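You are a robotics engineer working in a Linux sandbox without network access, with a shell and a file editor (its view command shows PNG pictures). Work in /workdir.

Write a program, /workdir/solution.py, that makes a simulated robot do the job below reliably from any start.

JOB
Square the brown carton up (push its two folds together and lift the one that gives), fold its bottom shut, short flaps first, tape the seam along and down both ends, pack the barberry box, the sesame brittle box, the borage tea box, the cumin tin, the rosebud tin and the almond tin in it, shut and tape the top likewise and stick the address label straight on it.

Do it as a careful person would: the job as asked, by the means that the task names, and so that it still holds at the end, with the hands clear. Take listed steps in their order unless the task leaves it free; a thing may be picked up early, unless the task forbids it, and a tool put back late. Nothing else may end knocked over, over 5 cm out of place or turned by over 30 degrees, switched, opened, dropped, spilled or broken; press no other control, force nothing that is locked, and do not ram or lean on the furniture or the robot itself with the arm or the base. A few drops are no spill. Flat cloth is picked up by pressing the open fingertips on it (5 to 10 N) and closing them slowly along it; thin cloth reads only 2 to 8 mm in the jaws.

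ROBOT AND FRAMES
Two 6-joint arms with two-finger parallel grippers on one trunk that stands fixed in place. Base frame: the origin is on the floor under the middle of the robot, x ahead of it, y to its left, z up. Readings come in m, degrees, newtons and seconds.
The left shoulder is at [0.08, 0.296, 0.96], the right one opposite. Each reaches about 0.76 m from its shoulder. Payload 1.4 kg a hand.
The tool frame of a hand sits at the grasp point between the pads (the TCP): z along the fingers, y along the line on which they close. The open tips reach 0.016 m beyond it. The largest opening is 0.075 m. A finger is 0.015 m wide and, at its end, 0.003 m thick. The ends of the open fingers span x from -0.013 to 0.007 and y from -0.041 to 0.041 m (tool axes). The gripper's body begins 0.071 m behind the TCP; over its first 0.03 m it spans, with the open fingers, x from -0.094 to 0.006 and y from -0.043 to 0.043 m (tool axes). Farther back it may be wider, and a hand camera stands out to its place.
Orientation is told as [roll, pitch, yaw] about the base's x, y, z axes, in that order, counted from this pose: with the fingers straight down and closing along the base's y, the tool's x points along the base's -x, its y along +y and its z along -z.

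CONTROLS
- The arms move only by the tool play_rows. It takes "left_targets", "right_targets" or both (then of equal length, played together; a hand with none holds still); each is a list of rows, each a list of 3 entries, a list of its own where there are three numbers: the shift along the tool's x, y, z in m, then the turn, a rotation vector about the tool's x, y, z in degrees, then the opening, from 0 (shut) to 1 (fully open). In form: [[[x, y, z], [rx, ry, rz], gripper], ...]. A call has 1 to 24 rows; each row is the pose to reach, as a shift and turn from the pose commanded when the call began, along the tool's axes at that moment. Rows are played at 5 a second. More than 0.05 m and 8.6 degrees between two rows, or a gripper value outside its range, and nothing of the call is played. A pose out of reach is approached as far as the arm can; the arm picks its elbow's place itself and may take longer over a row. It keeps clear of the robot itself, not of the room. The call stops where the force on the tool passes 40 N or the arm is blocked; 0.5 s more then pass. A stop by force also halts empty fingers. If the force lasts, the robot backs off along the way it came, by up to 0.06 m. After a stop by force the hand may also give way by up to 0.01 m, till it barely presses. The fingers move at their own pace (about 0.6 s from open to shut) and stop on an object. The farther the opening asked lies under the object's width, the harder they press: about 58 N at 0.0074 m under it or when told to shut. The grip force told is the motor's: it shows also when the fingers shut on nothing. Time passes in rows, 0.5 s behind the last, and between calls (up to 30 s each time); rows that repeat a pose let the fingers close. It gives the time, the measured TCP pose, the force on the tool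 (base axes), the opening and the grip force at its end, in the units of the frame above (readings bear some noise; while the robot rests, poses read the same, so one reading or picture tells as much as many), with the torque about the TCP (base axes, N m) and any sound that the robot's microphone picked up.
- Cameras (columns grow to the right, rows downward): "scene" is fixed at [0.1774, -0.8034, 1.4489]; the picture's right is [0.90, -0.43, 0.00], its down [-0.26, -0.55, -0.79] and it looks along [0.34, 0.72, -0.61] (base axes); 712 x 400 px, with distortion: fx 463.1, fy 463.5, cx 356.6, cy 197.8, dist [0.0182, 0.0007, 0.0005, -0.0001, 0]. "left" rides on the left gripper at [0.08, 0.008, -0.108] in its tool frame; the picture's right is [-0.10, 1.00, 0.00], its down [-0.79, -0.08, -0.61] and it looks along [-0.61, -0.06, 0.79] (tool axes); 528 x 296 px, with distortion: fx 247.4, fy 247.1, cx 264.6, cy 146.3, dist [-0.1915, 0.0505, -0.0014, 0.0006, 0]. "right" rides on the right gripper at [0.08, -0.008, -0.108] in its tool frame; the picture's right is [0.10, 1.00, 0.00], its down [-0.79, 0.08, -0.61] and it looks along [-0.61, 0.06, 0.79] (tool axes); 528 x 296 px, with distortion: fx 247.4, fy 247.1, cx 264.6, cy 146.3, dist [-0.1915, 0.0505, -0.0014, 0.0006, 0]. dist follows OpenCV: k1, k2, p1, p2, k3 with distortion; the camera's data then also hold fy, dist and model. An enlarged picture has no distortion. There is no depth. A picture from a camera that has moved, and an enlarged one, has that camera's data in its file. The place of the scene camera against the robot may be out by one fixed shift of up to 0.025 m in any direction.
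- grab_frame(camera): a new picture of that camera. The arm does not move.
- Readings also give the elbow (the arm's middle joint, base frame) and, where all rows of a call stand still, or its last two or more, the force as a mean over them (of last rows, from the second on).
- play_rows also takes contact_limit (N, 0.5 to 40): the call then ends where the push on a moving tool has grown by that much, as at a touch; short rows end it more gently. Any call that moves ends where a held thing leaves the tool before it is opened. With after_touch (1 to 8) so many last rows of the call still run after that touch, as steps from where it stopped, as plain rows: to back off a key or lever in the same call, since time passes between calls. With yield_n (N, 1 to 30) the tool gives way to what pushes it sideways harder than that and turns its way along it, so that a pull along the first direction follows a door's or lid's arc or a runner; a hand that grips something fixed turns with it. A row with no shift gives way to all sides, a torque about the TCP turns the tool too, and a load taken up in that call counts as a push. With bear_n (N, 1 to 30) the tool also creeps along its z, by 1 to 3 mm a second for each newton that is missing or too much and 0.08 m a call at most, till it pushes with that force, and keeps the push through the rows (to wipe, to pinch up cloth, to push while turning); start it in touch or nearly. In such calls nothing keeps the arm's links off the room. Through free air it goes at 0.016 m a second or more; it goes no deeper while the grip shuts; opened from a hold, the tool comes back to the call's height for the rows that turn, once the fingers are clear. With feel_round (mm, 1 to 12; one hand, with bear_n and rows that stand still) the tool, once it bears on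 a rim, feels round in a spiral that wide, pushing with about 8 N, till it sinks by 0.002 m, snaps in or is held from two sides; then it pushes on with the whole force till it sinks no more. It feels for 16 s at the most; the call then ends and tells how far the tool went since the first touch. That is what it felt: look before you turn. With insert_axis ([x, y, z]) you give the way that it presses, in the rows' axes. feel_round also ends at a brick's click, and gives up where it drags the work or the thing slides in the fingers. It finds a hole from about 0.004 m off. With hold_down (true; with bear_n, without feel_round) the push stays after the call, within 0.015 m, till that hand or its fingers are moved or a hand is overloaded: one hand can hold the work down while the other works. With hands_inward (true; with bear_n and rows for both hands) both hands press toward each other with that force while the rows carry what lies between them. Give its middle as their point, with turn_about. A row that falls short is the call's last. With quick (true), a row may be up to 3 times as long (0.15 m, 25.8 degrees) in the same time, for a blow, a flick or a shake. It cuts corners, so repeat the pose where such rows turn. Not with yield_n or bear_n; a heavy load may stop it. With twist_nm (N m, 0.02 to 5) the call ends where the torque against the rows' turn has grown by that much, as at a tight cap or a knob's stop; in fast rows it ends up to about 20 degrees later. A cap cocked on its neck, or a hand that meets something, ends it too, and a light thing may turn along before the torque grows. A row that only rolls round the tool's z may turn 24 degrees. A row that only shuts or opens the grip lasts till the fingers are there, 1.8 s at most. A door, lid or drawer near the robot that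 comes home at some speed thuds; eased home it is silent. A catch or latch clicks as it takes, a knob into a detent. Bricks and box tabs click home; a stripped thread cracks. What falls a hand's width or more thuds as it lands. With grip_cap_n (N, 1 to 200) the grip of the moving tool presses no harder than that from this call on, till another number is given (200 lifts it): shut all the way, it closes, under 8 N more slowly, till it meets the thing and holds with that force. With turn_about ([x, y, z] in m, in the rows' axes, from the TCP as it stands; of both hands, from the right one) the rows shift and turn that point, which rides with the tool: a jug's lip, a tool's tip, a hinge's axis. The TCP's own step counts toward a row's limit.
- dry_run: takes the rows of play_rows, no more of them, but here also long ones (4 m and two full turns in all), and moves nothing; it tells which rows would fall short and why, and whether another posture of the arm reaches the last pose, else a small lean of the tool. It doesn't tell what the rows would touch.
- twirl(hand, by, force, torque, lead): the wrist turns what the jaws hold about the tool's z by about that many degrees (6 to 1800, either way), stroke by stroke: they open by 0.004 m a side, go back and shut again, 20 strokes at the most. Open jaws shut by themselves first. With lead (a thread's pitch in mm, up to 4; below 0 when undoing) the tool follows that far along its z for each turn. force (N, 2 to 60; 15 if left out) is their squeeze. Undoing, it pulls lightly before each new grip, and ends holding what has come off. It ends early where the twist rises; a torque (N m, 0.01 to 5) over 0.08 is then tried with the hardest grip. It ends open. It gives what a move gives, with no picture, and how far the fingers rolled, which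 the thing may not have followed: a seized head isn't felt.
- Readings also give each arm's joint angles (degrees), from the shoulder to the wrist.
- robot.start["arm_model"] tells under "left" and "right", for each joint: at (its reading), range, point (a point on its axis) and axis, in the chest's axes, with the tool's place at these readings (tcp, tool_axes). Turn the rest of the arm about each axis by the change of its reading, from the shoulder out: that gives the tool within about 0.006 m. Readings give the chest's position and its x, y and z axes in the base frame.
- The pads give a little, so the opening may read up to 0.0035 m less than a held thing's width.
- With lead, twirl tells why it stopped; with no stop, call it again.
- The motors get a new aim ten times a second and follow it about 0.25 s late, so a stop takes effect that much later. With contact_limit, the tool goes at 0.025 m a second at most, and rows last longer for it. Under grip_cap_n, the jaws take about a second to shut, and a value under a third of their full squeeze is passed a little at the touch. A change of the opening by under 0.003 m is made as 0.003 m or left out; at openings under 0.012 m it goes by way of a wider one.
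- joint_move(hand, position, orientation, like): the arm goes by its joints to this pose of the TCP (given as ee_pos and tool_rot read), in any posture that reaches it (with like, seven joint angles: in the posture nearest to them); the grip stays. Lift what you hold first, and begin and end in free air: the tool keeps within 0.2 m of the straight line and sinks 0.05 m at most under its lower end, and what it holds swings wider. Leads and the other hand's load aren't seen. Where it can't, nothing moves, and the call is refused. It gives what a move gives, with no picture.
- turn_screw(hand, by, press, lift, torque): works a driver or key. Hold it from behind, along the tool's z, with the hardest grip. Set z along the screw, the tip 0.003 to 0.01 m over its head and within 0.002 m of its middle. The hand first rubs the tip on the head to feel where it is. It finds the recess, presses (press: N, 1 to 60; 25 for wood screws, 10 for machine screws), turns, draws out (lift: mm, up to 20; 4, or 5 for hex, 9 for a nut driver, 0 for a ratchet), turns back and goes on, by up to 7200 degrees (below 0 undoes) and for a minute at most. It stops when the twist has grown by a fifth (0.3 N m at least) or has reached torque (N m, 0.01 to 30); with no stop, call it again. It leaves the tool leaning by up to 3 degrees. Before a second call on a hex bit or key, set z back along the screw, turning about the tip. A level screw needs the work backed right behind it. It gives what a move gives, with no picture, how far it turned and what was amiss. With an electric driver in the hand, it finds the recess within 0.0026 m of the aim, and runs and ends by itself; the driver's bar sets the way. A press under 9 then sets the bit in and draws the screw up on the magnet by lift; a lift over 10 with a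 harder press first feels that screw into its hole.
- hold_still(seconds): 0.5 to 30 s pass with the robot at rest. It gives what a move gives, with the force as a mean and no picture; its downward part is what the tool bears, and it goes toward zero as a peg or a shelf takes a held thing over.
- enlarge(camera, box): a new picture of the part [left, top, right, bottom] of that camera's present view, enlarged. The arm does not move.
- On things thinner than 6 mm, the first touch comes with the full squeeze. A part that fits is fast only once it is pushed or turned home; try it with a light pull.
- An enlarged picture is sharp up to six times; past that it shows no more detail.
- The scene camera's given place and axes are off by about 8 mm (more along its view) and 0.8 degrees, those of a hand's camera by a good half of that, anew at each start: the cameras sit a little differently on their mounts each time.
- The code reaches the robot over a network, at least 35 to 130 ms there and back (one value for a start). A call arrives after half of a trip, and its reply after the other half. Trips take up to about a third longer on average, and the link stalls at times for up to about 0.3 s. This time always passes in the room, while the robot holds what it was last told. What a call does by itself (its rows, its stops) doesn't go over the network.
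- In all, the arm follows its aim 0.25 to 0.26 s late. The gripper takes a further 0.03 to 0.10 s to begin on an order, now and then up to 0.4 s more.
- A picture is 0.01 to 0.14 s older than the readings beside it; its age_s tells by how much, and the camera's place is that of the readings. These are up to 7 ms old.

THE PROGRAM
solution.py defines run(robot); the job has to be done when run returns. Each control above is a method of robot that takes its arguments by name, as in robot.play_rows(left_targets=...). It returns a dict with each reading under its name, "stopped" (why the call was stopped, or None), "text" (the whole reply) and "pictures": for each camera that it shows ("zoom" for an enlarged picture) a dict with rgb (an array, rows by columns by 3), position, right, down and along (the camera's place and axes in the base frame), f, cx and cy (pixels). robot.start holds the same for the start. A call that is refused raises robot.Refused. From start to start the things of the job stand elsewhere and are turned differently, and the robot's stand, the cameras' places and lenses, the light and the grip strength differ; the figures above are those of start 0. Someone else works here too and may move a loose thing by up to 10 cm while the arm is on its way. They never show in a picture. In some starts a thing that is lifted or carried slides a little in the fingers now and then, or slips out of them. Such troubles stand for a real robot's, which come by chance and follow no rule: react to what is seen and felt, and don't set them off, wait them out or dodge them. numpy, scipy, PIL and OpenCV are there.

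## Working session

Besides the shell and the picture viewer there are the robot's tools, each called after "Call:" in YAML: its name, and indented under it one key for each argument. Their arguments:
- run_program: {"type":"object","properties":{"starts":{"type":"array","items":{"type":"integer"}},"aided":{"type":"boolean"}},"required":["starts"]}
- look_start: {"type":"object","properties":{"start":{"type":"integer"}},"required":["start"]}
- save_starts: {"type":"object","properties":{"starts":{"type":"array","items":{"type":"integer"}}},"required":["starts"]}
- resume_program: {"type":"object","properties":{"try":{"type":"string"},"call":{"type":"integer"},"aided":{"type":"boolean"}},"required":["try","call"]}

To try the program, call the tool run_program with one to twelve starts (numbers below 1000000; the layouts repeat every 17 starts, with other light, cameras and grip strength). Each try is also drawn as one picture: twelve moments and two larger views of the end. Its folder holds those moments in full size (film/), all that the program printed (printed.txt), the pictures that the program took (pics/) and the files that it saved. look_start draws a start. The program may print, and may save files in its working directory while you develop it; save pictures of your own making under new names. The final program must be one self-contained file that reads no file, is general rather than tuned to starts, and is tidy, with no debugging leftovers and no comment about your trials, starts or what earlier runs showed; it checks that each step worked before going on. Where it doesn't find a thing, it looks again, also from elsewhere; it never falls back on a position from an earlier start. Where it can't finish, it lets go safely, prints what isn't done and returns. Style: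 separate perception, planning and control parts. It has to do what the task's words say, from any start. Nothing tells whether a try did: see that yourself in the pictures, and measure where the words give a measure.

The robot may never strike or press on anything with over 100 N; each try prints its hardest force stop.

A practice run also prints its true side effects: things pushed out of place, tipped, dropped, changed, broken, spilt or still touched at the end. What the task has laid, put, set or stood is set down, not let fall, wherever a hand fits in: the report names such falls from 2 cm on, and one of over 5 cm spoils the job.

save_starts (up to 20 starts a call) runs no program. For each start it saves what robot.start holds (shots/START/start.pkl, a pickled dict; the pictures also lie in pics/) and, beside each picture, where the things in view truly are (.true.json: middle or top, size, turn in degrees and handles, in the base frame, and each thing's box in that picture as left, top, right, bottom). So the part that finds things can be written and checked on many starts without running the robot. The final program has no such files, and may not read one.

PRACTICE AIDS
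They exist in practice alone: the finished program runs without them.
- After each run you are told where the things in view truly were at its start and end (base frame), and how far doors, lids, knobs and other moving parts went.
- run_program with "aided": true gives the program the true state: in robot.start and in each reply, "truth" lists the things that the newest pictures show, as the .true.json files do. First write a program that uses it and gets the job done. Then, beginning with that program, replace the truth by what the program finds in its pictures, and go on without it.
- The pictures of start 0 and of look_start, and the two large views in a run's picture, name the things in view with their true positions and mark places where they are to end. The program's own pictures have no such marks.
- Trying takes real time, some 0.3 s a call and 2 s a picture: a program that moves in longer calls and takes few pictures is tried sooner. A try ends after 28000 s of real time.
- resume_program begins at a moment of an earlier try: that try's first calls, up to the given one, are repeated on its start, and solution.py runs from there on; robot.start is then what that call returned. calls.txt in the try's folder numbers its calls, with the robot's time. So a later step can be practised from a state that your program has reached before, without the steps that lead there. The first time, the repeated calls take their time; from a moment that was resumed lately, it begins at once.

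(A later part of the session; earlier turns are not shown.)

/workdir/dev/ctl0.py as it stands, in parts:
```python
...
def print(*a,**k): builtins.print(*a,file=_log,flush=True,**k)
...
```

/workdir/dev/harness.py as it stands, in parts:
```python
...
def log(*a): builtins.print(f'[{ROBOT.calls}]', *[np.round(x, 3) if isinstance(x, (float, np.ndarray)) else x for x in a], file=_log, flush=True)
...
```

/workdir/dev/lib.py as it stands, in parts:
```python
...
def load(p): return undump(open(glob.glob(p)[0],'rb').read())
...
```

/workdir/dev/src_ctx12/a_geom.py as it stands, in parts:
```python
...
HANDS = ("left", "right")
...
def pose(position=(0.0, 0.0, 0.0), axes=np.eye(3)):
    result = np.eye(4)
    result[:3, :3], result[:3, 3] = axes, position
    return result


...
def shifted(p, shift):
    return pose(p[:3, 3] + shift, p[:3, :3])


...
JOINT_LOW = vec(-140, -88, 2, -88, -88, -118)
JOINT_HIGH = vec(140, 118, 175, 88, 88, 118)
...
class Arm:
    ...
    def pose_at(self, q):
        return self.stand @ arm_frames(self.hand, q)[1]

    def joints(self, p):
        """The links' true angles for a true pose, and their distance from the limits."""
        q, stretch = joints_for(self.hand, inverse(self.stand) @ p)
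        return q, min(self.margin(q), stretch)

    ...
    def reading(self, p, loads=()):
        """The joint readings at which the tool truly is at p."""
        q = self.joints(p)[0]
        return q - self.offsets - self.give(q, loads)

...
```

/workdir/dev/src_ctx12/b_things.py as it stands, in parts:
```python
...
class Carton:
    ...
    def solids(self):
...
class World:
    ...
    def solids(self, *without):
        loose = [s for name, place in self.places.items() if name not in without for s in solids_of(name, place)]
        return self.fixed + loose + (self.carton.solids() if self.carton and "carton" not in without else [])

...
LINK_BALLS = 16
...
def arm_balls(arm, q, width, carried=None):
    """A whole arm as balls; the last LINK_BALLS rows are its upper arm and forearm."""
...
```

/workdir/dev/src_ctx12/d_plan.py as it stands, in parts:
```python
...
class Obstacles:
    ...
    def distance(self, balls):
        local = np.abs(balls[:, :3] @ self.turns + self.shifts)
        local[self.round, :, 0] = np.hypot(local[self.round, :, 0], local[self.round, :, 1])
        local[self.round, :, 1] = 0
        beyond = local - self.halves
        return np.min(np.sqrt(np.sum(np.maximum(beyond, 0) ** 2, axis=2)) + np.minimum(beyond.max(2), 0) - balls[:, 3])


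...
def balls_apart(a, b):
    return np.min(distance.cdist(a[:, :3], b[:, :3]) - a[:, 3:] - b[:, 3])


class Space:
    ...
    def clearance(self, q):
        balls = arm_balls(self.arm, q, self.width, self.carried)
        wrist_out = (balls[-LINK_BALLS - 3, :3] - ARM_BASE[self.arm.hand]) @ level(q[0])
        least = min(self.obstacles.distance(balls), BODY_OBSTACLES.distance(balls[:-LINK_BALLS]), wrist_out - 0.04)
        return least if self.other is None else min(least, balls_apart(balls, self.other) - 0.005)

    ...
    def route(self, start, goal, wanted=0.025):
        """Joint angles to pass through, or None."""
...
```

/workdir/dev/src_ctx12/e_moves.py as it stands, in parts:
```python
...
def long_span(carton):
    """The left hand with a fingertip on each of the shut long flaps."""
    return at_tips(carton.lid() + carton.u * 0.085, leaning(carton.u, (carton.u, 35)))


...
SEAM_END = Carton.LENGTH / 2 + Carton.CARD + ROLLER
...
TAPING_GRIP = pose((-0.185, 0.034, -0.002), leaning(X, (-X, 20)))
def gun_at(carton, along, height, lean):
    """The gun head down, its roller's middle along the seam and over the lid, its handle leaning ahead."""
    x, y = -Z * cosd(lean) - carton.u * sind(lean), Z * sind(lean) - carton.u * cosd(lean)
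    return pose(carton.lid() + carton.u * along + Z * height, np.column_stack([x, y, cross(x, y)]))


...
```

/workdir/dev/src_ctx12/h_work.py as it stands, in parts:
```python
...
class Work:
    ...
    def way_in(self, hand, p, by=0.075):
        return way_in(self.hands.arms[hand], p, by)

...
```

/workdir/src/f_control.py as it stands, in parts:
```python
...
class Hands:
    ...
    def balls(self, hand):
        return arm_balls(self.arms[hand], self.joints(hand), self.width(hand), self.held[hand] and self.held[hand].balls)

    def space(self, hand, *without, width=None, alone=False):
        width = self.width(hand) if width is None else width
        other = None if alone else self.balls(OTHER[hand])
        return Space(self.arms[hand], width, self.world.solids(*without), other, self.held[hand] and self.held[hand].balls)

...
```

```bash
cd /workdir && python3 - <<'E'
import glob,re
for f in sorted(glob.glob('runs/09[12]_start*/log.txt')):
    L=open(f).read().splitlines(); step=0; err=''
    for i,l in enumerate(L):
        m=re.search(r'== (\d+)',l)
        if m: step=m[1]
        if 'FIT' in l and 'err' in l: err=l[l.index('err'):]
        if 'roll (-126 -8.0)' in l:
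            R=[x for x in L[i:i+12] if ' roll ' in x][:8]
            g=[x for x in L[i:i+12] if 'gun in hand' in x][1]
            print(f[5:-8].replace('start',''),step.rjust(2),' '.join(re.search(r'\] (\([^)]*\))',x[8:])[1].replace(' ',',')+('r' if 'rip' in x else '')+('SNAP' if 'snap' in x else '') for k,x in enumerate(R) if k in (0,1,4,5,6)))
E
```

```text
091_10  4 (0.7,1.0,0.4) (-35,2.0,-3.9) (11,-14,-27)r (-2.4,0.7,2.8) (12,0.9,3.4)
091_10 12 (0.4,0.8,3.0) (-37,-2.1,-7.3) (-0.4,0.9,5.8) (-0.4,-2.8,1.4)r (14,-3.0,1.3)
091_11  4 (0.6,0.9,-0.4) (-30,-1.8,-7.7) (0.5,1.4,4.5) (0.3,1.2,1.4) (13,-0.5,1.3)
091_11 12 (1.2,-0.2,0.2) (-34,2.7,-7.6) (2.7,1.1,4.3) (1.6,-1.9,1.1)r (15,-2.0,1.0)
091_14  4 (-2.9,0.8,-1.8) (-2.5,-2.3,-1.9) (19,0.6,6.0) (19,30,47) (34,29,57)
091_14  4 (-3.0,0.3,-2.3) (-2.6,0.4,-1.6) (19,1.2,8.1) (19,26,47) (34,27,56)
091_15  4 (-1.3,0.2,-0.2) (-31,-1.9,-8.7) (-0.2,0.8,3.2) (2.1,1.1,1.5) (14,-1.1,0.9)
091_15 12 (-1.9,0.6,0.3) (-37,0.2,-7.6) (0.9,0.4,4.0)r (2.4,-3.6,1.8) (14,-3.4,0.9)
091_16  4 (-2.4,0.3,-1.1) (-13,0.7,-8.4) (0.6,-0.8,2.5) (0.9,-1.2,0.4)r (15,-2.3,-0.6)
091_16 12 (-0.9,0.6,-0.1) (-32,0.8,-8.2)r (-0.4,0.5,4.4)r (0.4,-2.0,0.6) (15,-2.5,0.9)
091_2  4 (-0.9,0.1,0.0) (-16,-1.5,-10) (3.3,0.6,1.9) (2.5,-1.3,-0.5)r (16,-2.4,-1.0)
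091_2 12 (-1.9,0.8,0.0) (-34,3.3,-10) (2.1,0.2,2.7) (2.1,-1.7,0.1)r (15,-2.4,-0.3)
091_4  4 (-1.0,0.6,2.4) (-0.8,1.0,-1.1) (21,0.1,6.9) (19,28,50) (34,28,55)
091_4  4 (-1.2,1.5,-2.2) (-1.3,-0.0,-1.4) (21,-0.2,7.0) (19,28,47) (35,30,55)
091_4  4 (-4.0,1.4,-1.1) (-3.9,0.9,-2.5) (18,-1.8,6.1) (17,35,48) (33,33,52)
091_4  4 (-3.9,2.3,1.4) (-3.5,-2.5,-3.4) (18,-1.1,6.8) (16,38,51) (32,36,53)
091_6  4 (0.8,1.1,-0.9) (0.4,0.1,-2.6) (22,0.5,4.9) (22,27,46) (38,28,55)
091_6  4 (-1.4,1.2,-0.3) (-1.4,0.5,-0.2) (21,-0.2,6.2) (21,28,45) (37,30,55)
091_6  4 (-1.1,0.9,-3.1) (-1.4,1.0,-3.4) (21,0.0,5.7) (21,33,48) (37,32,56)
091_6  4 (0.3,0.9,-1.1) (-0.2,0.6,-4.1) (22,-1.1,6.1) (21,33,48) (37,33,55)
091_9  4 (-0.8,0.9,-0.5) (-37,-0.3,-9.4) (-0.3,1.3,3.8) (2.0,-1.0,-0.4)r (16,-3.3,-0.1)
091_9 12 (-1.3,0.7,1.2) (-46,5.2,-6.8) (-1.5,0.8,6.7) (-0.9,1.1,3.0)r (13,-0.9,2.3)
092_0  4 (-1.0,0.9,-0.4) (-26,-3.5,-9.3)r (1.6,1.6,3.4) (1.2,0.7,0.9) (14,-1.4,0.3)
092_0 12 (-1.2,-0.4,2.2) (-32,-0.8,-10)r (2.1,-0.7,0.9) (2.1,-0.6,2.4) (16,-2.1,1.6)
092_1  4 (-1.7,1.3,-1.8) (-25,-3.5,-8.8)r (1.9,0.6,3.3) (2.8,0.7,0.7) (15,-1.8,0.5)
092_1 12 (-0.8,-0.6,1.1) (-35,3.9,-7.6) (1.5,-1.2,4.0)r (3.2,-2.5,1.8) (17,-2.8,1.1)
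092_10  4 (2.0,0.8,-0.3) (-12,-2.6,-7.8) (-0.1,1.5,5.2) (1.2,0.7,1.2) (15,-1.0,1.2)
092_10 12 (1.2,0.5,1.7) (-48,-0.6,-7.0) (-1.6,1.7,5.9) (1.0,-0.0,2.8)r (15,-3.5,2.0)
092_12  4 (-1.7,1.8,-1.1) (-11,-3.1,-9.2) (2.3,-1.6,2.3)r (3.2,-0.9,-0.1) (17,-1.8,-0.3)
092_12 12 (-0.9,1.0,2.2) (-38,0.6,-8.2) (1.9,-1.2,3.7) (3.3,-3.5,-0.1)r (18,-3.7,-0.4)
092_13  4 (-0.5,1.0,-0.1) (-13,-3.1,-10) (2.4,-0.3,3.3) (3.0,0.4,-0.0)r (16,-1.0,0.4)
092_13 12 (-0.9,0.9,1.7) (-28,-2.0,-8.7)r (0.0,0.2,3.3) (4.0,-2.3,-0.1) (18,-3.0,-0.4)
092_14  4 (-2.8,1.3,-0.2) (-13,-2.7,-9.1) (5.0,0.4,2.5) (2.4,-1.3,-0.4)r (14,-1.7,-0.5)
092_14 12 (-2.3,0.7,1.1) (-24,-1.1,-9.8) (5.1,0.7,2.8)r (22,32,46) (38,30,53)
092_14 12 (-3.4,0.3,1.8) (-26,5.3,-8.3) (4.0,-1.5,4.2) (21,32,47)r (37,30,54)
092_3  4 (-1.9,0.0,-1.7) (-34,-3.7,-7.9)r (0.8,1.9,4.8) (2.4,1.9,1.9) (16,-1.8,1.3)
092_3 12 (-1.6,0.5,-0.5) (-38,1.8,-9.4) (1.9,-1.3,4.6)r (3.8,-3.2,1.1) (17,-3.8,0.8)
092_4  4 (-2.4,0.7,0.3) (-33,-0.5,-7.3)r (0.4,-0.6,5.4) (2.1,-2.1,2.0) (17,-2.8,2.1)
092_4 12 (-3.4,1.1,3.9)r (-36,4.8,-8.1)r (1.9,-0.7,4.6) (4.0,-2.2,1.0)r (18,-2.5,0.8)
092_4 12 (-4.1,-0.1,1.6) (-35,2.5,-8.2)r (-0.7,-0.8,5.5) (0.9,-2.4,1.5) (16,-3.3,0.5)
092_4 12 (-3.7,0.8,2.0) (-37,4.1,-6.9)r (0.1,0.3,5.1) (1.9,-1.4,1.4) (16,-3.2,1.7)
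092_5  4 (-1.3,1.0,-1.6) (-26,0.4,-8.2) (0.8,-0.8,3.8) (3.3,-2.3,0.4)r (17,-3.3,0.2)
092_5 12 (-1.1,0.6,1.9) (-40,2.3,-8.3) (0.1,-0.2,3.0) (1.2,-1.5,0.5)r (16,-1.8,0.1)
092_6  4 (0.9,1.0,0.5) (-31,-1.8,-9.1) (1.2,1.1,3.3) (1.4,1.3,1.6)r (15,-1.2,1.4)
092_6 12 (0.6,-0.0,1.7) (-31,2.4,-7.4) (0.7,-0.1,4.0)r (2.8,-3.3,1.2) (15,-3.6,0.4)
092_7  4 (-2.2,0.7,-2.3) (-28,-2.6,-7.5) (2.3,2.0,4.4) (2.9,0.5,1.6)r (15,-0.5,1.4)
092_7 12 (-2.3,0.3,2.8) (-34,1.1,-8.2)r (1.1,-0.1,4.9) (1.9,-0.8,1.0) (15,-1.8,1.1)
092_8  4 (-1.5,0.4,-0.9) (-17,-3.1,-8.7) (2.6,0.4,3.7) (2.6,-0.9,0.8)r (15,-2.6,-0.2)
092_8 12 (-1.6,-0.0,0.9) (-29,1.3,-8.6) (-1.2,1.6,3.6) (1.3,-1.7,0.3)r (15,-1.8,0.4)
```

```bash
cd /workdir && for n in sesame almond barberry borage rosebud cumin; do echo -n "$n: "; grep -h -A1 "packed $n" runs/09[12]_start*/log.txt | grep inside | awk '{printf "%s ", $NF}'; echo; done; grep -c "SPOT False" runs/092*/log.txt | tr '\n' ' '; echo; grep -h "SPOT False" runs/09[12]*/log.txt | awk '{print $4}' | sort | uniq -c; ls runs/092_start8 | grep -E "ov_0(600|607|614|655)|snap" | head -20; sed -n '/^class View/,/^def outline/p' src/c_see.py | head -110
```

```text
sesame: 43 42 45 47 44 40 44 42 43 45 44 45 47 47 45 44 43 
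almond: 10 11 7 9 8 10 9 9 15 15 6 13 9 6 9 13 14 14 
barberry: 43 40 45 44 42 36 38 37 42 34 43 39 38 42 39 46 38 41 
borage: 22 26 29 27 27 22 25 23 23 24 21 23 22 21 25 26 22 17 
rosebud: 23 20 27 25 22 25 29 18 29 27 24 24 29 25 29 26 26 21 
cumin: 22 23 23 21 23 27 21 26 20 24 25 27 27 22 27 23 24 21 
runs/092_start0/log.txt:1 runs/092_start1/log.txt:0 runs/092_start10/log.txt:0 runs/092_start12/log.txt:0 runs/092_start13/log.txt:2 runs/092_start14/log.txt:0 runs/092_start3/log.txt:1 runs/092_start4/log.txt:9 runs/092_start5/log.txt:0 runs/092_start6/log.txt:0 runs/092_start7/log.txt:0 runs/092_start8/log.txt:11 
     17 almo
      9 bora
      5 sesa
ov_0600_almo.jpg
ov_0607_almo.jpg
ov_0614_almo.jpg
ov_0655_almo.jpg
snap_0157_fail.jpg
snap_0270_done3.jpg
snap_0471_done4.jpg
snap_0515_done5.jpg
snap_0548_fail.jpg
snap_0578_fail.jpg
snap_0593_done6.jpg
snap_0634_fail.jpg
snap_0697_done7.jpg
snap_0780_done8.jpg
snap_0803_done9.jpg
snap_0827_done10.jpg
snap_0853_done11.jpg
snap_1040_done12.jpg
snap_1058_done13.jpg
snap_1082_done14.jpg
class View:
    """One picture, the place of its camera, and the parts of the robot that may hide things in it."""

    def __init__(self, camera, picture):
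        self.camera, self.rgb = camera, picture["rgb"]
        self.size = vec(self.rgb.shape[1], self.rgb.shape[0])
        self.focal, self.middle = vec(picture["f"], picture.get("fy", picture["f"])), vec(picture["cx"], picture["cy"])
        self.lens = np.asarray(picture.get("dist", np.zeros(5)), float)
        axes = np.column_stack([picture["right"], picture["down"], picture["along"]])
        self.place = self.told = pose(picture["position"], Rotation.from_matrix(axes).as_matrix())
        self.screens, self.open = [], np.ones(self.rgb.shape[:2], np.uint8)
        self.joints = self.mount = self.white = self.classes = None

    def develop(self, white):
        """Sort the pixels by colour."""
        self.white = white.astype(np.float32)
        light = cv2.GaussianBlur((self.rgb.astype(np.float32) + 4) / self.white, (0, 0), 0.7)
        red, green, blue = np.moveaxis(np.log(light), 2, 0)
        hue, saturation, bright = np.degrees(np.arctan2(blue - green, red - green)), np.hypot(blue - green, red - green), light.max(2)
        self.classes = np.zeros(hue.shape, np.uint16)
        for name, (first, last, pale, deep, dark, light) in COLOURS.items():
            fits = ((hue - first) % 360 < last - first) & (saturation >= pale) & (saturation < deep) & (bright > dark) & (bright < light)
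            self.classes[fits] |= COLOUR_BIT[name]

    def screen(self, parts):
        """Note convex parts, each given by its corners, that hide what lies behind them."""
        self.screens, hidden = [], np.zeros(self.rgb.shape[:2], np.uint8)
        for corners in parts:
            depths = self.local(corners)[:, 2]
            if depths.min() > 0.01:
                order, flat = self.hull(corners)
                self.screens.append((flat, depths.min()))
                ring = np.vstack([corners[order] + (corners[np.roll(order, -1)] - corners[order]) * k for k in (0, 0.3, 0.6)])
                cv2.fillConvexPoly(hidden, cv2.convexHull(np.clip(self.project(ring), -3000, 3000).astype(np.int32)), 1)
        self.open = 1 - cv2.dilate(hidden, np.ones((13, 13), np.uint8))

    def local(self, points, place=None):
        place = self.place if place is None else place
        return (np.atleast_2d(points) - place[:3, 3]) @ place[:3, :3]

    def project(self, points, place=None):
        local = self.local(points, place)
        x, y = local[:, :2].T / np.maximum(local[:, 2], 0.005)
        k1, k2, p1, p2 = self.lens[:4]
        r = x * x + y * y
        scale = 1 + k1 * r + k2 * r * r
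        bent = np.column_stack([x * scale + 2 * p1 * x * y + p2 * (r + 2 * x * x), y * scale + p1 * (r + 2 * y * y) + 2 * p2 * x * y])
        return bent * self.focal + self.middle

    def directions(self, pixels):
        """Unit rays through pixels, in the camera's axes."""
        flat = cv2.undistortPoints(((pixels - self.middle) / self.focal)[:, None], np.eye(3), self.lens)[:, 0]
        rays = np.column_stack([flat, np.ones(len(flat))])
        return rays / np.linalg.norm(rays, axis=1, keepdims=True)

    def within(self, pixels, border=0):
        return np.all((pixels >= border) & (pixels <= self.size - 1 - border), axis=1)

    def hull(self, corners):
        local = self.local(corners)
        flat = local[:, :2] / np.maximum(local[:, 2:], 0.005)
        order = cv2.convexHull(flat.astype(np.float32), returnPoints=False)[:, 0]
        return order, flat[order]

    def shows(self, points, *colours):
        """For each point: whether it is in open view, and whether its pixel has one of the colours."""
        pixels = self.project(points)
        seen = self.within(pixels, 1) & (self.local(points)[:, 2] > 0.03)
        column, row = np.where(seen[:, None], np.rint(pixels), 0).astype(int).T
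        seen &= self.open[row, column] > 0
        return seen, seen & (self.classes[row, column] & sum(COLOUR_BIT[c] for c in colours) > 0)


def table_colour(views):
    """The colour of the bare table in one camera's pictures."""
    grid = np.array([(x, y, TABLE) for x in np.arange(0.33, 0.65, 0.015) for y in np.arange(-0.55, 0.55, 0.015)])
    found = []
    for view in views:
        pixels = view.project(grid)
        column, row = pixels[view.within(pixels) & (view.local(grid)[:, 2] > 0.05)].astype(int).T
        found.append(cv2.blur(view.rgb, (3, 3))[row, column][view.open[row, column] > 0])
    logs = np.log(np.vstack(found) + 4.0)
    logs = logs[logs.mean(1) > np.percentile(logs.mean(1), 30)]
    tints = logs[:, ::2] - logs[:, 1:2]
    usual = np.median(tints[tints[:, 0] < np.percentile(tints[:, 0], 60)], axis=0)
    return np.exp(np.median(logs[np.linalg.norm(tints - usual, axis=1) < 0.05], axis=0))


def corners_of(solids):
    return np.vstack([s.corners(EDGE_BIAS * (s.colour not in ("brown", "white"))) for s in solids])


def outline(view, solids, reach, others=()):
```

```bash
cd /workdir && echo "--- 4"; grep -E "seam|FAIL|snap" runs/092_start4/log.txt | cut -c1-260; awk '/== 7/,/== 8/' runs/092_start4/log.txt | head -24 | cut -c1-100; echo "--- 7"; grep -B7 -A8 "STOP" runs/092_start7/log.txt | cut -c1-230; echo "--- 10"; grep -B5 -A1 "FAIL" runs/092_start10/log.txt | cut -c1-200; echo "--- 1"; grep -B6 -A1 "cannot reach" runs/092_start1/log.txt | cut -c1-200
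```

```text
--- 4
[421] roll (126 -48) [40. -6.  0.] (-0.4 -3.3 3.0) heard: snap
[443] seam [[-1.0, -1.0, 0.6, 0.6, 0.7, 0.6, 0.7, 0.7, 0.6, 0.6, 0.6], [0.6, 0.7, 0.7, 0.7, 0.8, 0.7, 0.7, 0.7, 0.7, 0.7, 0.7], [0.7, 0.7, 0.6, 0.7, -1.0, -1.0, -1.0, -1.0, -1.0, -1.0, -1.0]]
[451] seam [[-1.0, -1.0, 0.6, 0.6, 0.7, 0.6, 0.6, 0.6, 0.6, 0.6, 0.6], [0.6, 0.6, 0.6, 0.7, 0.8, 0.7, 0.6, 0.7, 0.7, 0.7, 0.7], [0.6, 0.6, 0.7, -1.0, -1.0, -1.0, -1.0, -1.0, -1.0, -1.0, -1.0]]
[485] seam [[-1.0, -1.0, -1.0, -1.0, -1.0, 0.5, 0.5, 0.1, 0.1, 0.2, 0.2], [-0.0, -1.0, -1.0, -1.0, 0.0, 0.1, 0.1, 0.0, 0.1, 0.0, 0.2], [0.0, 0.0, 0.0, -1.0, -1.0, -1.0, -1.0, -1.0, -1.0, -1.0, -1.0]]
[539] FAIL Trouble('the almond tin is not to be seen') pack:2049>seek:1807
[888] roll (129 -48) [34. -6.  0.] (-1.6 -3.8 0.4) heard: snap
[910] seam [[-1.0, -1.0, 0.6, 0.6, 0.6, 0.6, 0.6, 0.6, 0.6, 0.6, 0.6], [-1.0, 0.6, 0.7, 0.7, 0.7, 0.7, 0.7, 0.7, 0.7, 0.7, 0.7], [-1.0, -1.0, -1.0, -1.0, -1.0, -1.0, -1.0, -1.0, -1.0, -1.0, -1.0]]
[910] FAIL Trouble('the tape does not cover the seam') close:2596
[993] roll (129 -48) [34. -6.  0.] (-2.3 -4.2 -0.0) heard: snap
[1015] seam [[-1.0, -1.0, 0.6, 0.6, 0.6, 0.6, 0.6, 0.7, 0.6, 0.6, 0.6], [-1.0, 0.5, 0.7, 0.6, 0.7, 0.7, 0.7, 0.7, 0.7, 0.7, 0.7], [-1.0, -1.0, -1.0, -1.0, -1.0, -1.0, -1.0, -1.0, -1.0, -1.0, -1.0]]
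[1015] FAIL Trouble('the tape does not cover the seam') close:2596
[1100] roll (129 -48) [34. -6.  0.] (-1.2 -3.8 0.0) heard: snap
[1122] seam [[-1.0, -1.0, -1.0, 0.6, 0.6, 0.6, 0.6, 0.6, 0.7, 0.7, 0.6], [-1.0, 0.6, 0.7, 0.6, 0.7, 0.8, 0.8, 0.7, 0.7, 0.7, 0.7], [0.7, -1.0, -1.0, -1.0, -1.0, -1.0, -1.0, -1.0, -1.0, -1.0, -1.0]]
[528] == 7 pack the almond tin t=1089
[531] SPOT False almo -1,4
[533] SPOT False almo -1,4
[535] SPOT False almo -1,4
[537] SPOT False almo -1,4
[539] SPOT False almo -1,4
[539] FAIL Trouble('the almond tin is not to be seen') pack:2049>seek:1807
[542] state C(422 79 748) y-123 t90 sh88 b:90,90,90,90 t:-1,1,2,-0
[553] FIT (422 79) [-123.3   92.8    1.3   -0.4    2.8   -0.8] moved (1.7 2.3) n273 s0.83 err (2.8 2
[556] inside almond tin 0
[558] SPOT False almo -1,4
[560] SPOT False almo -1,4
[562] SPOT False almo -1,4
[564] SPOT False almo -1,4
[566] SPOT True almo -0,4
[568] SPOT True almo -2,3
[569] down (-0.4 -2.9 -3.2)
[570] SPOT True almo -2,2
[581] FIT (422 78) [-123.7   92.8    1.3   -0.4    2.8   -0.8] moved (-0.8 -0.8) n144 s0.78 err (1.7
[586] packed almond tin (-3.3 1.8 -2.7) 0.054
[589] inside almond tin 6
[590] done 7 C(422 79 748) y-123 t90 sh88 b:90,90,90,90 t:-1,1,2,-0
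[590] == 8 pack the barberry box t=1188
--- 7
[315] FIT (460 1.2) [148.7  87.5  85.   85.   41.2  35.8] moved (1.2 2.8) n448 s0.91 err (-4.0 7.2 0.5) 0.7d
[331] spanned (-2.4 -1.9 0.7)
[336] FIT (459 0.3) [149.4  87.5  90.   90.   90.   90. ] moved (-0.9 -1.0) n336 s0.77 err (-4.1 6.7 0.5) 0.4d
[338] SPOT True tape -1,8,0.6d
[340] SPOT True tape -1,6,0.1d
[341] down (-0.6 -2.5 -5.4)
[342] SPOT True tape -0,6,0.0d
[348] STOP stopped in row 24 (right hand): the arm was blocked; the commanded pose is now the measured one
[350] FAIL Trouble('a move ended early (stopped in row 24 (right hand): the arm was blocked; the commanded pose is now the measured one)') close:2592>tape:2563>travel:1565>play:2918>play:1462>carry_on:1475
[353] state C(474 -15 911) y-31 t90 sh87 b:90,90,75,73 t:-1,0,2,0
[357] arrive (-3.2 -2.5 -10)
[362] STOP right hand out of reach, approached as far as the arm can: row 1 (row 1: the arm can't take that pose from this posture; short by 0.0 m and 5.0 degrees)
[378] FIT (473 -8.8) [149.1  87.4  80.9  84.4  53.   53.1] moved (14 -9.1) n509 s0.89 err (-3.7 7.9 0.5) 0.1d
[378] FIT (473 -8.5) [148.9  87.5  90.   90.2  54.2  91.2] moved (14 -8.8) n496 s0.86 err (-3.5 8.3 0.5) -0.1d
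[382] FIT (472 -8.6) [149.1  87.4  80.9  84.4  52.8  53.5] moved (-0.3 0.2) n392 s0.88 err (-4.0 8.1 0.5) 0.1d
[397] spanned (3.3 -3.0 0.8)
[402] FIT (473 -8.1) [149.1  87.4  90.   90.   90.   90. ] moved (0.3 0.6) n347 s0.78 err (-3.6 7.7 0.5) 0.1d
[404] SPOT True tape 0,5,0.7d
[406] SPOT True tape 1,6,0.5d
[407] down (-2.3 -1.0 -3.2)
--
[458] roll (126 -39) [52. -6.  0.] (0.8 -2.1 -5.6) heard: rip
[459] roll (126 -48) [52. -6.  0.] (0.8 -3.0 -4.1) heard: rip
[460] roll (126 -48) [46. -6.  0.] (0.7 -4.1 1.3)
[461] roll (126 -48) [40. -6.  0.] (0.9 -4.0 -0.0) heard: snap
[462] roll (151 -45) [40  0  0] (2.6 7.0 10)
[465] gun in hand (-1.0 0.8 -2.2) 3.75 67 0.77
[468] arrive (-2.9 -2.1 -9.2)
[473] STOP right hand out of reach, approached as far as the arm can: row 1 (row 1: the arm can't take that pose from this posture; short by 0.0 m and 5.0 degrees)
[486] FIT (472 -9.9) [149.2  87.4  90.   90.   90.   90. ] moved (-0.7 -1.8) n502 s0.87 err (-3.2 6.8 0.5) 0.2d
[486] seam [[-1.0, -1.0, -1.0, 0.6, 0.6, 0.6, 0.6, 0.6, 0.6, 0.6, 0.6], [-1.0, 0.7, 0.7, 0.8, 0.8, 0.8, 0.7, 0.7, 0.7, 0.7, 0.7], [0.7, 0.7, 0.7, 0.7, 0.7, 0.8, 0.7, 0.7, 0.7, 0.7, 0.7]]
[487] done 4 C(473 -16 911) y-31 t90 sh87 b:90,90,90,90 t:-1,0,2,0
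[487] == 5 turn the carton over t=865
[494] FIT (472 -9.3) [149.4] moved (0.1 0.5) n499 s0.87 err (-2.9 7.2 0.5) 0.4d
[494] seam [[-1.0, -1.0, -1.0, 0.6, 0.6, 0.6, 0.6, 0.7, 0.6, 0.6, 0.7], [-1.0, 0.7, 0.7, 0.7, 0.8, 0.8, 0.7, 0.7, 0.7, 0.7, 0.7], [0.7, 0.7, 0.7, 0.7, 0.7, 0.7, 0.7, 0.8, 0.7, 0.7, 0.7]]
[501] clamp ['(5.1 2.2 -8.7)', '(-0.2 1.7 -3.3)']
[511] FIT (422 -2.7) [0.4] moved (2.0 -2.7) n490 s0.88 err (-4.4 6.3 0.9) 0.4d
--- 10
[518] packed almond tin (-0.4 1.4 -1.4) 0.053
[521] inside almond tin 15
[522] done 7 C(426 74 748) y-124 t90 sh88 b:90,90,90,90 t:-1,1,2,-0
[522] == 8 pack the barberry box t=1061
[522] lead ('left', 'back', 1, 15) 13
[531] FAIL Trouble('the left hand cannot reach where it is needed') pack:2047>lead:2291>drag:2302>settle:1531>move:1509>order:1501
[534] state C(445 61 748) y56 t90 sh88 b:90,90,90,90 t:-1,1,2,6
--- 1
[102] STOP stopped in row 5 (left hand): the held thing left the tool; the commanded pose is now the measured one
[105] FAIL Trouble('a move ended early (stopped in row 5 (left hand): the held thing left the tool; the commanded pose is now the measured one)') clear:1968>fetch:2037>pick:1902>move:1518>play:2918>pl
[108] state C(460 25 818) y-90 t0 sh2 b:0,-0,0,0 t:0,-0,0,0
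[116] SPOT True sesa -10,-9,-1.9d
[117] down (-4.8 -2.9 -12)
[118] SPOT True sesa -5,-15,-16.9d
[123] FAIL Trouble('the left hand cannot reach where it is needed') clear:1968>fetch:2037>pick:1902>move:1509>order:1501
[126] state C(460 25 818) y-90 t0 sh2 b:0,-0,0,0 t:0,-0,0,0
```

```bash
cd /workdir && ls runs/092_start4 | grep -E "ov_.*almo" | head; python3 - <<'E'
import cv2,glob,numpy as np
fs=sorted(glob.glob('runs/092_start8/ov_060[07]_almo.jpg'))+sorted(glob.glob('runs/092_start4/ov_*almo.jpg'))[:4]
ims=[cv2.imread(f) for f in fs]; print([i.shape for i in ims])
ims=[cv2.resize(i,(int(i.shape[1]*260/i.shape[0]),260)) for i in ims]
row=np.hstack(ims)[:,:1600]; cv2.imwrite('view/a.png',row)
E
```

```text
ov_0531_almo.jpg
ov_0533_almo.jpg
ov_0535_almo.jpg
ov_0537_almo.jpg
ov_0539_almo.jpg
ov_0558_almo.jpg
ov_0560_almo.jpg
ov_0562_almo.jpg
ov_0564_almo.jpg
ov_0566_almo.jpg
[(300, 300, 3), (300, 300, 3), (300, 300, 3), (300, 600, 3), (300, 900, 3), (300, 1200, 3)]
```

View /workdir/view/a.png

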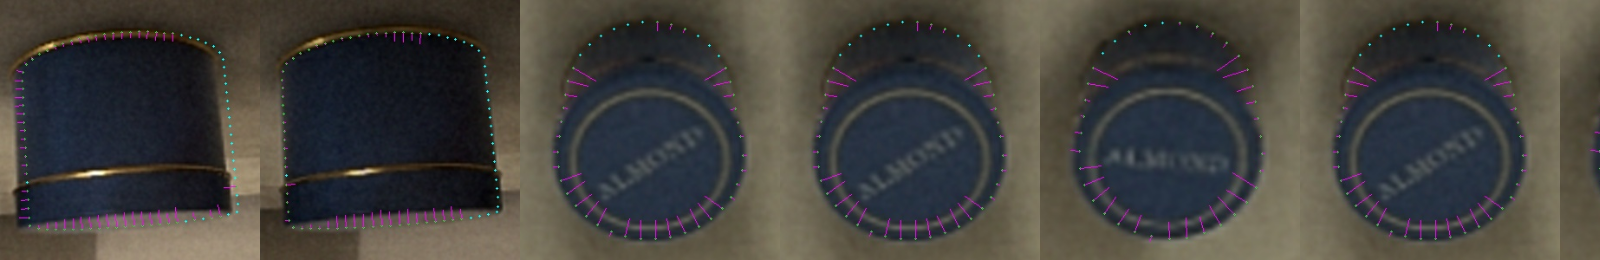

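```bash
cd /workdir && sed -n '/^COLOURS/,/^class View/p' src/c_see.py; sed -n '/^def outline/,/^class Fit/p' src/c_see.py; sed -n '/^def keep/,/^def /p;/spot/,+8p' dev/x_run.py | head -50
```

```text
COLOURS = {
    "white": (80, 140, 0.06, 0.24, 0.9, 9), "dark": (0, 360, 0, 0.6, 0, 0.5),
    "red": (-16, 13, 0.4, 9, 0.17, 9), "pink": (14, 48, 0.27, 0.9, 0.2, 9), "purple": (54, 92, 0.27, 9, 0.2, 9),
    "blue": (104, 150, 0.3, 9, 0.27, 9), "green": (172, 250, 0.2, 9, 0.17, 9), "yellow": (-95, -69, 0.38, 9, 0.17, 9),
    "orange": (-69, -45, 0.52, 9, 0.17, 9), "brown": (-68, -32, 0.13, 0.52, 0.15, 9),
}
COLOUR_BIT = {name: 1 << k for k, name in enumerate(COLOURS)}
EDGE_BIAS = 0.001  # coloured outlines show about this much inside the true ones


def sample(image, pixels, how=cv2.INTER_NEAREST):
    pixels = np.clip(pixels, -9, 9999).astype(np.float32)
    return cv2.remap(image, pixels[..., 0], pixels[..., 1], how, borderMode=cv2.BORDER_REPLICATE)


class View:
def outline(view, solids, reach, others=()):
    """Seek the solids' outline within reach pixels. Rows: corner, corner, share, normal (2), where found, whether found."""
    corners = corners_of(solids)
    ends = np.cumsum([len(UNIT_DRUM if s.round else UNIT_BLOCK) for s in solids])
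    groups = np.split(np.arange(len(corners)), ends[:-1])
    bodies = [corners[group] for group in groups] + [s.corners() for s in others]
    every = [*solids, *others]
    colours = [s.colour for s in every]
    hulls, depths = [view.hull(body) for body in bodies], [view.local(body)[:, 2] for body in bodies]
    rows, pixel = [np.zeros((0, 7))], 1 / view.focal[0]
    for k, (group, (order, flat)) in enumerate(zip(groups, hulls)):
        if colours[k] is None or depths[k].min() < 0.02 or len(order) < 3:
            continue
        lengths = np.linalg.norm(np.roll(flat, -1, 0) - flat, axis=1) / pixel
        stops = np.cumsum(lengths)
        marks = np.arange(1, stops[-1], max(4, stops[-1] / 120))
        edge = np.searchsorted(stops, marks)
        share = 1 - (stops[edge] - marks) / lengths[edge]
        a, b = group[order[edge]], group[np.roll(order, -1)[edge]]
        points = corners[a] + (corners[b] - corners[a]) * share[:, None]
        pixels, local = view.project(points), view.local(points)
        along = view.project(points + (corners[b] - corners[a]) * 1e-3) - pixels
        normals = along[:, ::-1] * vec(1, -1) / (np.linalg.norm(along, axis=1, keepdims=True) + 1e-12)
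        at, keep = local[:, :2] / local[:, 2:], view.within(pixels, 4)
        for j, (_, other) in enumerate(hulls):
            if j != k and len(other) > 2 and depths[j].min() > 0.01 and keep.any():
                if colours[j] == colours[k]:
                    keep &= (depth_inside(other, at + normals * 0.7 * pixel) < 0) & (depth_inside(other, at + normals * 6 * pixel) < 0)
                else:
                    keep &= (depth_inside(other, at) < -2 * pixel) | ~every[j].hides(view.place[:3, 3], points)
        for other, depth in view.screens:
            if len(other) > 2 and keep.any():
                keep &= (depth_inside(other, at) < -5 * pixel) | (local[:, 2] < depth)
        if keep.any():
            rows.append(np.column_stack([a[keep], b[keep], share[keep], normals[keep],
                                         *find_edges(view, colours[k], pixels[keep], normals[keep], reach)]))
    return np.vstack(rows)


def find_edges(view, colour, pixels, normals, reach):
    """Where a colour ends along each normal, as a coordinate along that normal, and whether it does."""
    steps = np.arange(-reach - 4, reach + 5)
    lines = pixels[:, None] + normals[:, None] * steps[:, None]
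    inside = (sample(view.classes, lines) & COLOUR_BIT[colour] > 0).astype(float)
    score = ndimage.correlate1d(inside, vec(1, 1, 1, 0, -1, -1, -1) / 3, axis=1)[:, 4:-4]
    best, row = np.argmax(score - 0.3 * np.abs(steps[4:-4]) / reach, axis=1), np.arange(len(pixels))
    red, green, blue = np.moveaxis(sample(view.rgb, lines, cv2.INTER_LINEAR) / view.white, 2, 0)
    hue = sum(COLOURS[colour][:2]) / 2
    tint = blue if colour == "white" else (red - green) * cosd(hue) + (blue - green) * sind(hue)
    near = ndimage.gaussian_filter1d(tint, 0.7, axis=1)[row[:, None], best[:, None] + np.arange(1, 8)]
    fall = np.maximum(near[:, :-1] - near[:, 1:], 0) ** 2 + 1e-9
    edge = pixels + normals * (best - reach + fall @ np.arange(-2.5, 3) / fall.sum(1))[:, None]
    return np.sum(edge * normals, axis=1), (score[row, best] > 0.6) & view.within(edge, 3)


def misses(view, corners, rows, place=None):
    """How far an outline lies from its edges in the picture, in milliradians."""
    a, b = corners[rows[:, 0].astype(int)], corners[rows[:, 1].astype(int)]
    pixels = view.project(a + (b - a) * rows[:, 2:3], place)
    return (np.sum(pixels * rows[:, 3:5], axis=1) - rows[:, 5]) * 1000 / view.focal[0]


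class Fit:
def keep(tag, views, solids, extra):
    sheet([overlay(v, solids, size=300) for v in views[-4:]], min(4, len(views)), f'ov_{ROBOT.calls:04d}_{tag}.jpg')
    vs = [copy.copy(v) for v in views]
    for v in vs: v.classes = None
    dump((vs, EYES.hands.world, EYES.calibration, EYES.white, dict(TRUTH), extra), f'fit_{ROBOT.calls:04d}_{tag}.pkl')
_fit_carton, _spot = Eyes.fit_carton, Eyes.spot
_fit_carton, _spot = Eyes.fit_carton, Eyes.spot
def fit_carton(s, shape, guess, spread, views, *a, **k):
def fit_carton(s, shape, guess, spread, views, *a, **k):
    before, fit = s.hands.world.carton, None
    try: fit = _fit_carton(s, shape, guess, spread, views, *a, **k); return fit
    finally:
        c = s.hands.world.carton; keep('carton', views, c.solids(), (before, guess, spread))
        if fit: log('FIT', mm(fit.values[:2]), np.round(fit.values[2:], 1), 'moved', mm(fit.values[:2] - guess[:2]), f'n{fit.count} s{fit.share:.2f}', carton_err(c))
def spot(s, name, views, *a, **k):
    W = s.hands.world; before = W.places.get(name); ok = _spot(s, name, views, *a, **k)
Eyes.fit_carton, Eyes.spot = fit_carton, spot
def report(e):
    log('FAIL', repr(e), '>'.join(f'{x.name}:{x.lineno}' for x in traceback.extract_tb(e.__traceback__)[1:]))
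    snap('fail', radius=0.25, cams=HANDS); log('state', state()); dump((EYES.hands, None), f'trouble{ROBOT.calls}.pkl')
def run(robot):
    global ROBOT, EYES
    ROBOT = robot = Proxy(robot)
    if RESUME:
        H, E, k0, robot.calls = undump(zlib.decompress(base64.b64decode(RESUME))); H.robot = robot; H.take(robot.start); H.start_anew()
```

```bash
cd /workdir && python3 - <<'E'
import cv2,glob,numpy as np
fs=['runs/092_start7/snap_0353_fail.jpg']+sorted(glob.glob('runs/092_start1/snap_01[02]*_fail.jpg'))
ims=[cv2.imread(f) for f in fs]; print([i.shape for i in ims])
ims=[cv2.resize(i,(1300,int(i.shape[0]*1300/i.shape[1]))) for i in ims]
ov=[cv2.resize(cv2.imread(f)[:, :300],(216,216)) for f in sorted(glob.glob('runs/092_start1/ov_01[1-4]*sesa.jpg'))[:6]]
row=np.zeros((216,1300,3),np.uint8); r=np.hstack(ov); row[:,:r.shape[1]]=r
cv2.imwrite('view/a.png',np.vstack(ims[:2]+[row]))
E
awk '/== 2/,/== 3/' runs/092_start1/log.txt | cut -c1-110 | head -40; grep -E "^(34[3-9]|35[0-9]|36[0-3]) " runs/092_start7/moves.txt | cut -c1-120
```

```text
[(296, 1584, 3), (296, 1584, 3), (296, 1584, 3)]
[92] == 2 make room t=164
[94] SPOT True sesa -5,-6,-0.5d
[95] down (-1.0 2.2 -10)
[96] SPOT True sesa -11,-6,-2.0d
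[102] STOP stopped in row 5 (left hand): the held thing left the tool; the commanded pose is now the measured 
[105] FAIL Trouble('a move ended early (stopped in row 5 (left hand): the held thing left the tool; the comman
[108] state C(460 25 818) y-90 t0 sh2 b:0,-0,0,0 t:0,-0,0,0
[116] SPOT True sesa -10,-9,-1.9d
[117] down (-4.8 -2.9 -12)
[118] SPOT True sesa -5,-15,-16.9d
[123] FAIL Trouble('the left hand cannot reach where it is needed') clear:1968>fetch:2037>pick:1902>move:1509>
[126] state C(460 25 818) y-90 t0 sh2 b:0,-0,0,0 t:0,-0,0,0
[128] STOP stopped in row 6 (left hand): the held thing left the tool; the commanded pose is now the measured 
[138] SPOT True sesa -5,-4,1.2d
[140] SPOT True sesa -9,-4,-0.4d
[141] down (-2.3 1.1 -7.0)
[142] SPOT True sesa -10,-1,0.7d
[148] fetch sesame brittle box left 0.935 [0.415 0.425] 0.051
[155] STOP stopped in row 2 (left hand): the held thing left the tool; the commanded pose is now the measured 
[163] SPOT True bora -5,-4,-0.2d
[164] down (-1.0 -2.0 -4.0)
[165] SPOT True bora -6,-4,0.7d
[171] fetch borage tea box left 1.0 [0.39 0.3 ] 0.045
[179] SPOT True barb -5,-6,-0.3d
[180] down (-1.7 -0.6 -2.9)
[181] SPOT True barb -5,-5,-0.1d
[185] fetch barberry box left 1.0 [0.365 0.525] 0.049
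[193] == 3 square the carton up t=311
343 635 send R1 z0.774 w60.4 g0 
344 636 send R1 z0.775 w60.4 g0 
345 637 send R1 z0.775 w21.7 g57 
346 638 send R3 z0.775 w21.7 g57 
347 640 send R6 z0.844 w21.7 g57 
348 646 send R24 z1.190 w21.7 g57 stopped in row 24 (right hand): the arm was blocked; the commanded pose is now the mea
349 647 resync 
350 648 resync 
354 649 send L1 z0.958 w41.8 g0 R1 z1.145 w21.7 g57 
355 651 send L7 z1.022 w41.4 g0 
356 656 send R20 z0.854 w21.7 g57 
357 657 send R4 z0.793 w21.7 g57 
358 658 send R1 z0.789 w21.7 g57 
359 658 send R1 z0.787 w21.7 g57 
360 659 send R1 z0.787 w21.7 g57 
361 661 send R7 z0.776 w21.7 g57 
362 663 send R1 z0.778 w59.7 g0 
363 664 resync 
```

View /workdir/view/a.png

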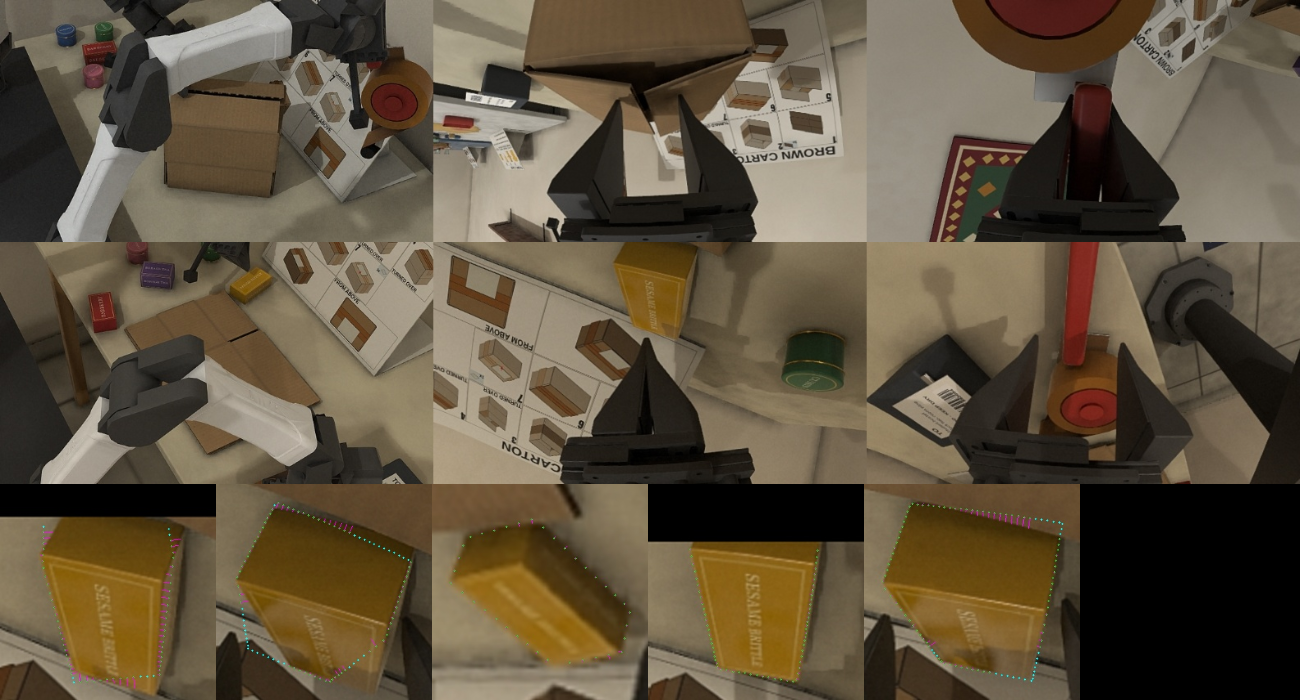

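```bash
cd /workdir && ls runs/092_start7/*.pkl | grep -v fit_; cat > /tmp/t1.py <<'E'
exec(open('dev/lib.py').read())
H=load('runs/092_start7/trouble353.pkl')[0]; W=H.world
for h in HANDS: print(h,np.round(H.joints(h)),np.round(H.pose(h)[:3,3],3), np.round(H.angles[h]))
a,b=H.balls('left'),H.balls('right'); D=distance.cdist(a[:,:3],b[:,:3])-a[:,3:]-b[:,3]; i,j=np.unravel_index(D.argmin(),D.shape); print(D.min(),i,len(a),j,len(b),a[i],b[j],LINK_BALLS)
print('clear',H.space('right').clearance(H.joints('right')), Obstacles(W.solids()).distance(b))
print(JOINT_LOW,JOINT_HIGH,H.arms['right'].offsets)
held=H.held['right']; G=held.origin; arm=H.arms['right']
start=arm.joints(way_in(arm,shifted(G@TAPING_GRIP,Z*.02),.055)[0])[0]; print('grip',np.round(arm.joints(G@TAPING_GRIP)[0]),arm.joints(G@TAPING_GRIP)[1])
goal=arm.joints(gun_at(W.carton, -SEAM_END - 0.025, -0.02, 0) @ TAPING_GRIP)[0]
H.angles['left']=H.arms['left'].reading(long_span(W.carton),[])
sp=H.space('right'); r=sp.route(start,goal); print(np.round([start]+r))
for p,q in zip([start]+r,r):
    print([ (round(sp.clearance(p+(q-p)*t)*1e3), round(balls_apart(arm_balls(arm,p+(q-p)*t,.022,held.balls),sp.other)*1e3), round(arm.pose_at(p+(q-p)*t)[2,3],2)) for t in np.linspace(0,1,7)])
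E
python3 /tmp/t1.py; sed -n '/^def joints_for/,/^def at_tips/p' src/a_geom.py | head -120
```

```text
runs/092_start7/ck1.pkl
runs/092_start7/ck10.pkl
runs/092_start7/ck11.pkl
runs/092_start7/ck12.pkl
runs/092_start7/ck13.pkl
runs/092_start7/ck14.pkl
runs/092_start7/ck15.pkl
runs/092_start7/ck16.pkl
runs/092_start7/ck17.pkl
runs/092_start7/ck2.pkl
runs/092_start7/ck3.pkl
runs/092_start7/ck4.pkl
runs/092_start7/ck5.pkl
runs/092_start7/ck6.pkl
runs/092_start7/ck7.pkl
runs/092_start7/ck8.pkl
runs/092_start7/ck9.pkl
runs/092_start7/trouble353.pkl
left [-38.  11. 108.  22.   4.  -6.] [0.396 0.042 0.95 ] [-38.   9. 108.  22.   2. -10.]
right [  1.  25.  62.  32.  29. -36.] [ 0.621 -0.228  1.135] [  1.  24.  62.  29.  26. -35.]
0.2655613290772757 288 309 561 607 [0.3808 0.0424 1.1494 0.031 ] [ 0.5593 -0.1813  1.2273  0.    ] 16
clear 0.09563174846118 0.09563174846118
[-140.  -88.    2.  -88.  -88. -118.] [140. 118. 175.  88.  88. 118.] [-0.2102  0.572  -0.1187  1.7163  2.6263 -0.6321]
grip [  2.  62.  67.  50. -20. -96.] 22.704053767539662
[[  3.  55.  62.  62. -20. -95.]
 [  1.  21.  59.  18.  31. -37.]
 [ 10.  38.  56.  26.  46. -22.]]
[(39, 239, 0.84), (59, 250, 0.88), (79, 258, 0.94), (106, 263, 1.0), (128, 269, 1.08), (104, 279, 1.16), (93, 292, 1.25)]
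[(93, 292, 1.25), (73, 277, 1.22), (63, 261, 1.19), (60, 245, 1.16), (62, 231, 1.14), (62, 216, 1.11), (24, 193, 1.08)]
def joints_for(hand, p):
    """Joint angles for a tool pose, and the millimetres by which the arm could stretch further."""
    wrist = p[:3, 3] - p[:3, :3] @ WRIST_TO_TCP - ARM_BASE[hand]
    yaw = heading(wrist)
    out, side = level(yaw), level(yaw + 90)
    z = p[:3, 2]
    swing = math.degrees(math.asin(max(-1.0, min(1.0, z @ side))))
    pitch = math.degrees(math.atan2(z @ out, z[2]))
    pitch += 360 * (pitch < -60)
    r = wrist @ out - SHOULDER_OUT - WRIST_LINK * sind(pitch)
    h = wrist[2] - WRIST_LINK * cosd(pitch)
    cosine = (r * r + h * h - UPPER_ARM ** 2 - FOREARM ** 2) / (2 * UPPER_ARM * FOREARM)
    bend = math.degrees(math.acos(max(-1.0, min(1.0, cosine))))
    shoulder = math.degrees(math.atan2(r, h) - math.atan2(FOREARM * sind(bend), UPPER_ARM + FOREARM * cosd(bend)))
    elbow = bend + FOREARM_BEND
    x0 = -sind(pitch) * Z + cosd(pitch) * out
    roll = math.degrees(math.atan2(cross(z, x0) @ p[:3, 0], x0 @ p[:3, 0]))
    q = vec(yaw, shoulder, elbow, pitch - shoulder - elbow, swing, roll)
    return q, (UPPER_ARM + FOREARM - math.hypot(r, h)) * 1000


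def arm_frames(hand, q):
    """Shoulder, elbow, wrist pitch and wrist points, and the tool pose, for joint angles."""
    out, side = level(q[0]), level(q[0] + 90)

    def link(angle):
        return sind(angle) * out + cosd(angle) * Z

    pitch = q[1] + q[2] + q[3]
    shoulder = ARM_BASE[hand] + SHOULDER_OUT * out
    elbow = shoulder + UPPER_ARM * link(q[1])
    knuckle = elbow + FOREARM * link(q[1] + q[2] - FOREARM_BEND)
    wrist = knuckle + WRIST_LINK * link(pitch)
    z = cosd(q[4]) * link(pitch) + sind(q[4]) * side
    x0 = link(pitch + 90)
    x = cosd(q[5]) * x0 + sind(q[5]) * cross(z, x0)
    axes = np.column_stack([x, cross(z, x), z])
    return np.array([shoulder, elbow, knuckle, wrist]), pose(wrist + axes @ WRIST_TO_TCP, axes)


def joint_torques(hand, q, loads):
    """Torques of (force, point) pairs about the joints, and the torques of the arm's own weight."""
    points, tool = arm_frames(hand, q)
    side = level(q[0] + 90)
    axes = np.array([Z, side, side, side, cross(unit(points[3] - points[2]), side), tool[:3, 2]])
    pivots = np.vstack([ARM_BASE[hand], points, points[3]])
    outer = sum((np.sum(np.cross(point - pivots, force) * axes, axis=1) for force, point in loads), np.zeros(6))
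    centres = np.array([points[:2].mean(0), points[1:3].mean(0), points[3], points[3], apply(tool, (-0.035, 0, -0.085))])
    levers = np.cross(axes, Z)
    moments = levers @ centres.T - np.sum(levers * pivots, axis=1)[:, None]
    return outer, np.triu(moments, -1) @ LINK_WEIGHTS


class Arm:
    """Ties one arm's readings to where it truly is: joint offsets, camera mount and stand."""

    SPREAD = vec(0.8, 0.5, 0.5, 3, 2, 1.5, 0.004, 0.004, 0.004, 0.5, 0.5, 0.5, 0.015, 0.008, 0.008, 0.5, 0.8)

    def __init__(self, hand, errors=np.zeros(17)):
        self.hand = hand
        errors = errors * self.SPREAD
        self.offsets, self.mount = errors[:6], nudge(errors[6:12])
        self.stand = pose(ARM_BASE[hand]) @ nudge(np.r_[errors[12:16], errors[16] + STAND_LEAN, 0]) @ pose(-ARM_BASE[hand])

    def give(self, q, loads=()):
        """How far the links yield beyond their readings while the tool exerts the loads."""
        outer, weight = joint_torques(self.hand, q, loads)
        return GEAR_GIVE * (weight - outer) + GEAR_SAG * np.tanh((weight - outer) / 0.1)

    def pose_at(self, q):
        return self.stand @ arm_frames(self.hand, q)[1]

    def joints(self, p):
        """The links' true angles for a true pose, and their distance from the limits."""
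        q, stretch = joints_for(self.hand, inverse(self.stand) @ p)
        return q, min(self.margin(q), stretch)

    def margin(self, q):
        return min(np.min(q - self.offsets - JOINT_LOW), np.min(JOINT_HIGH - q + self.offsets))

    def reading(self, p, loads=()):
        """The joint readings at which the tool truly is at p."""
        q = self.joints(p)[0]
        return q - self.offsets - self.give(q, loads)

    def order(self, p, loads=()):
        """The joint angles to order, so that the soft arm exerts the loads at p."""
        return self.reading(p, loads) + MOTOR_GIVE * joint_torques(self.hand, self.joints(p)[0], loads)[0]
```

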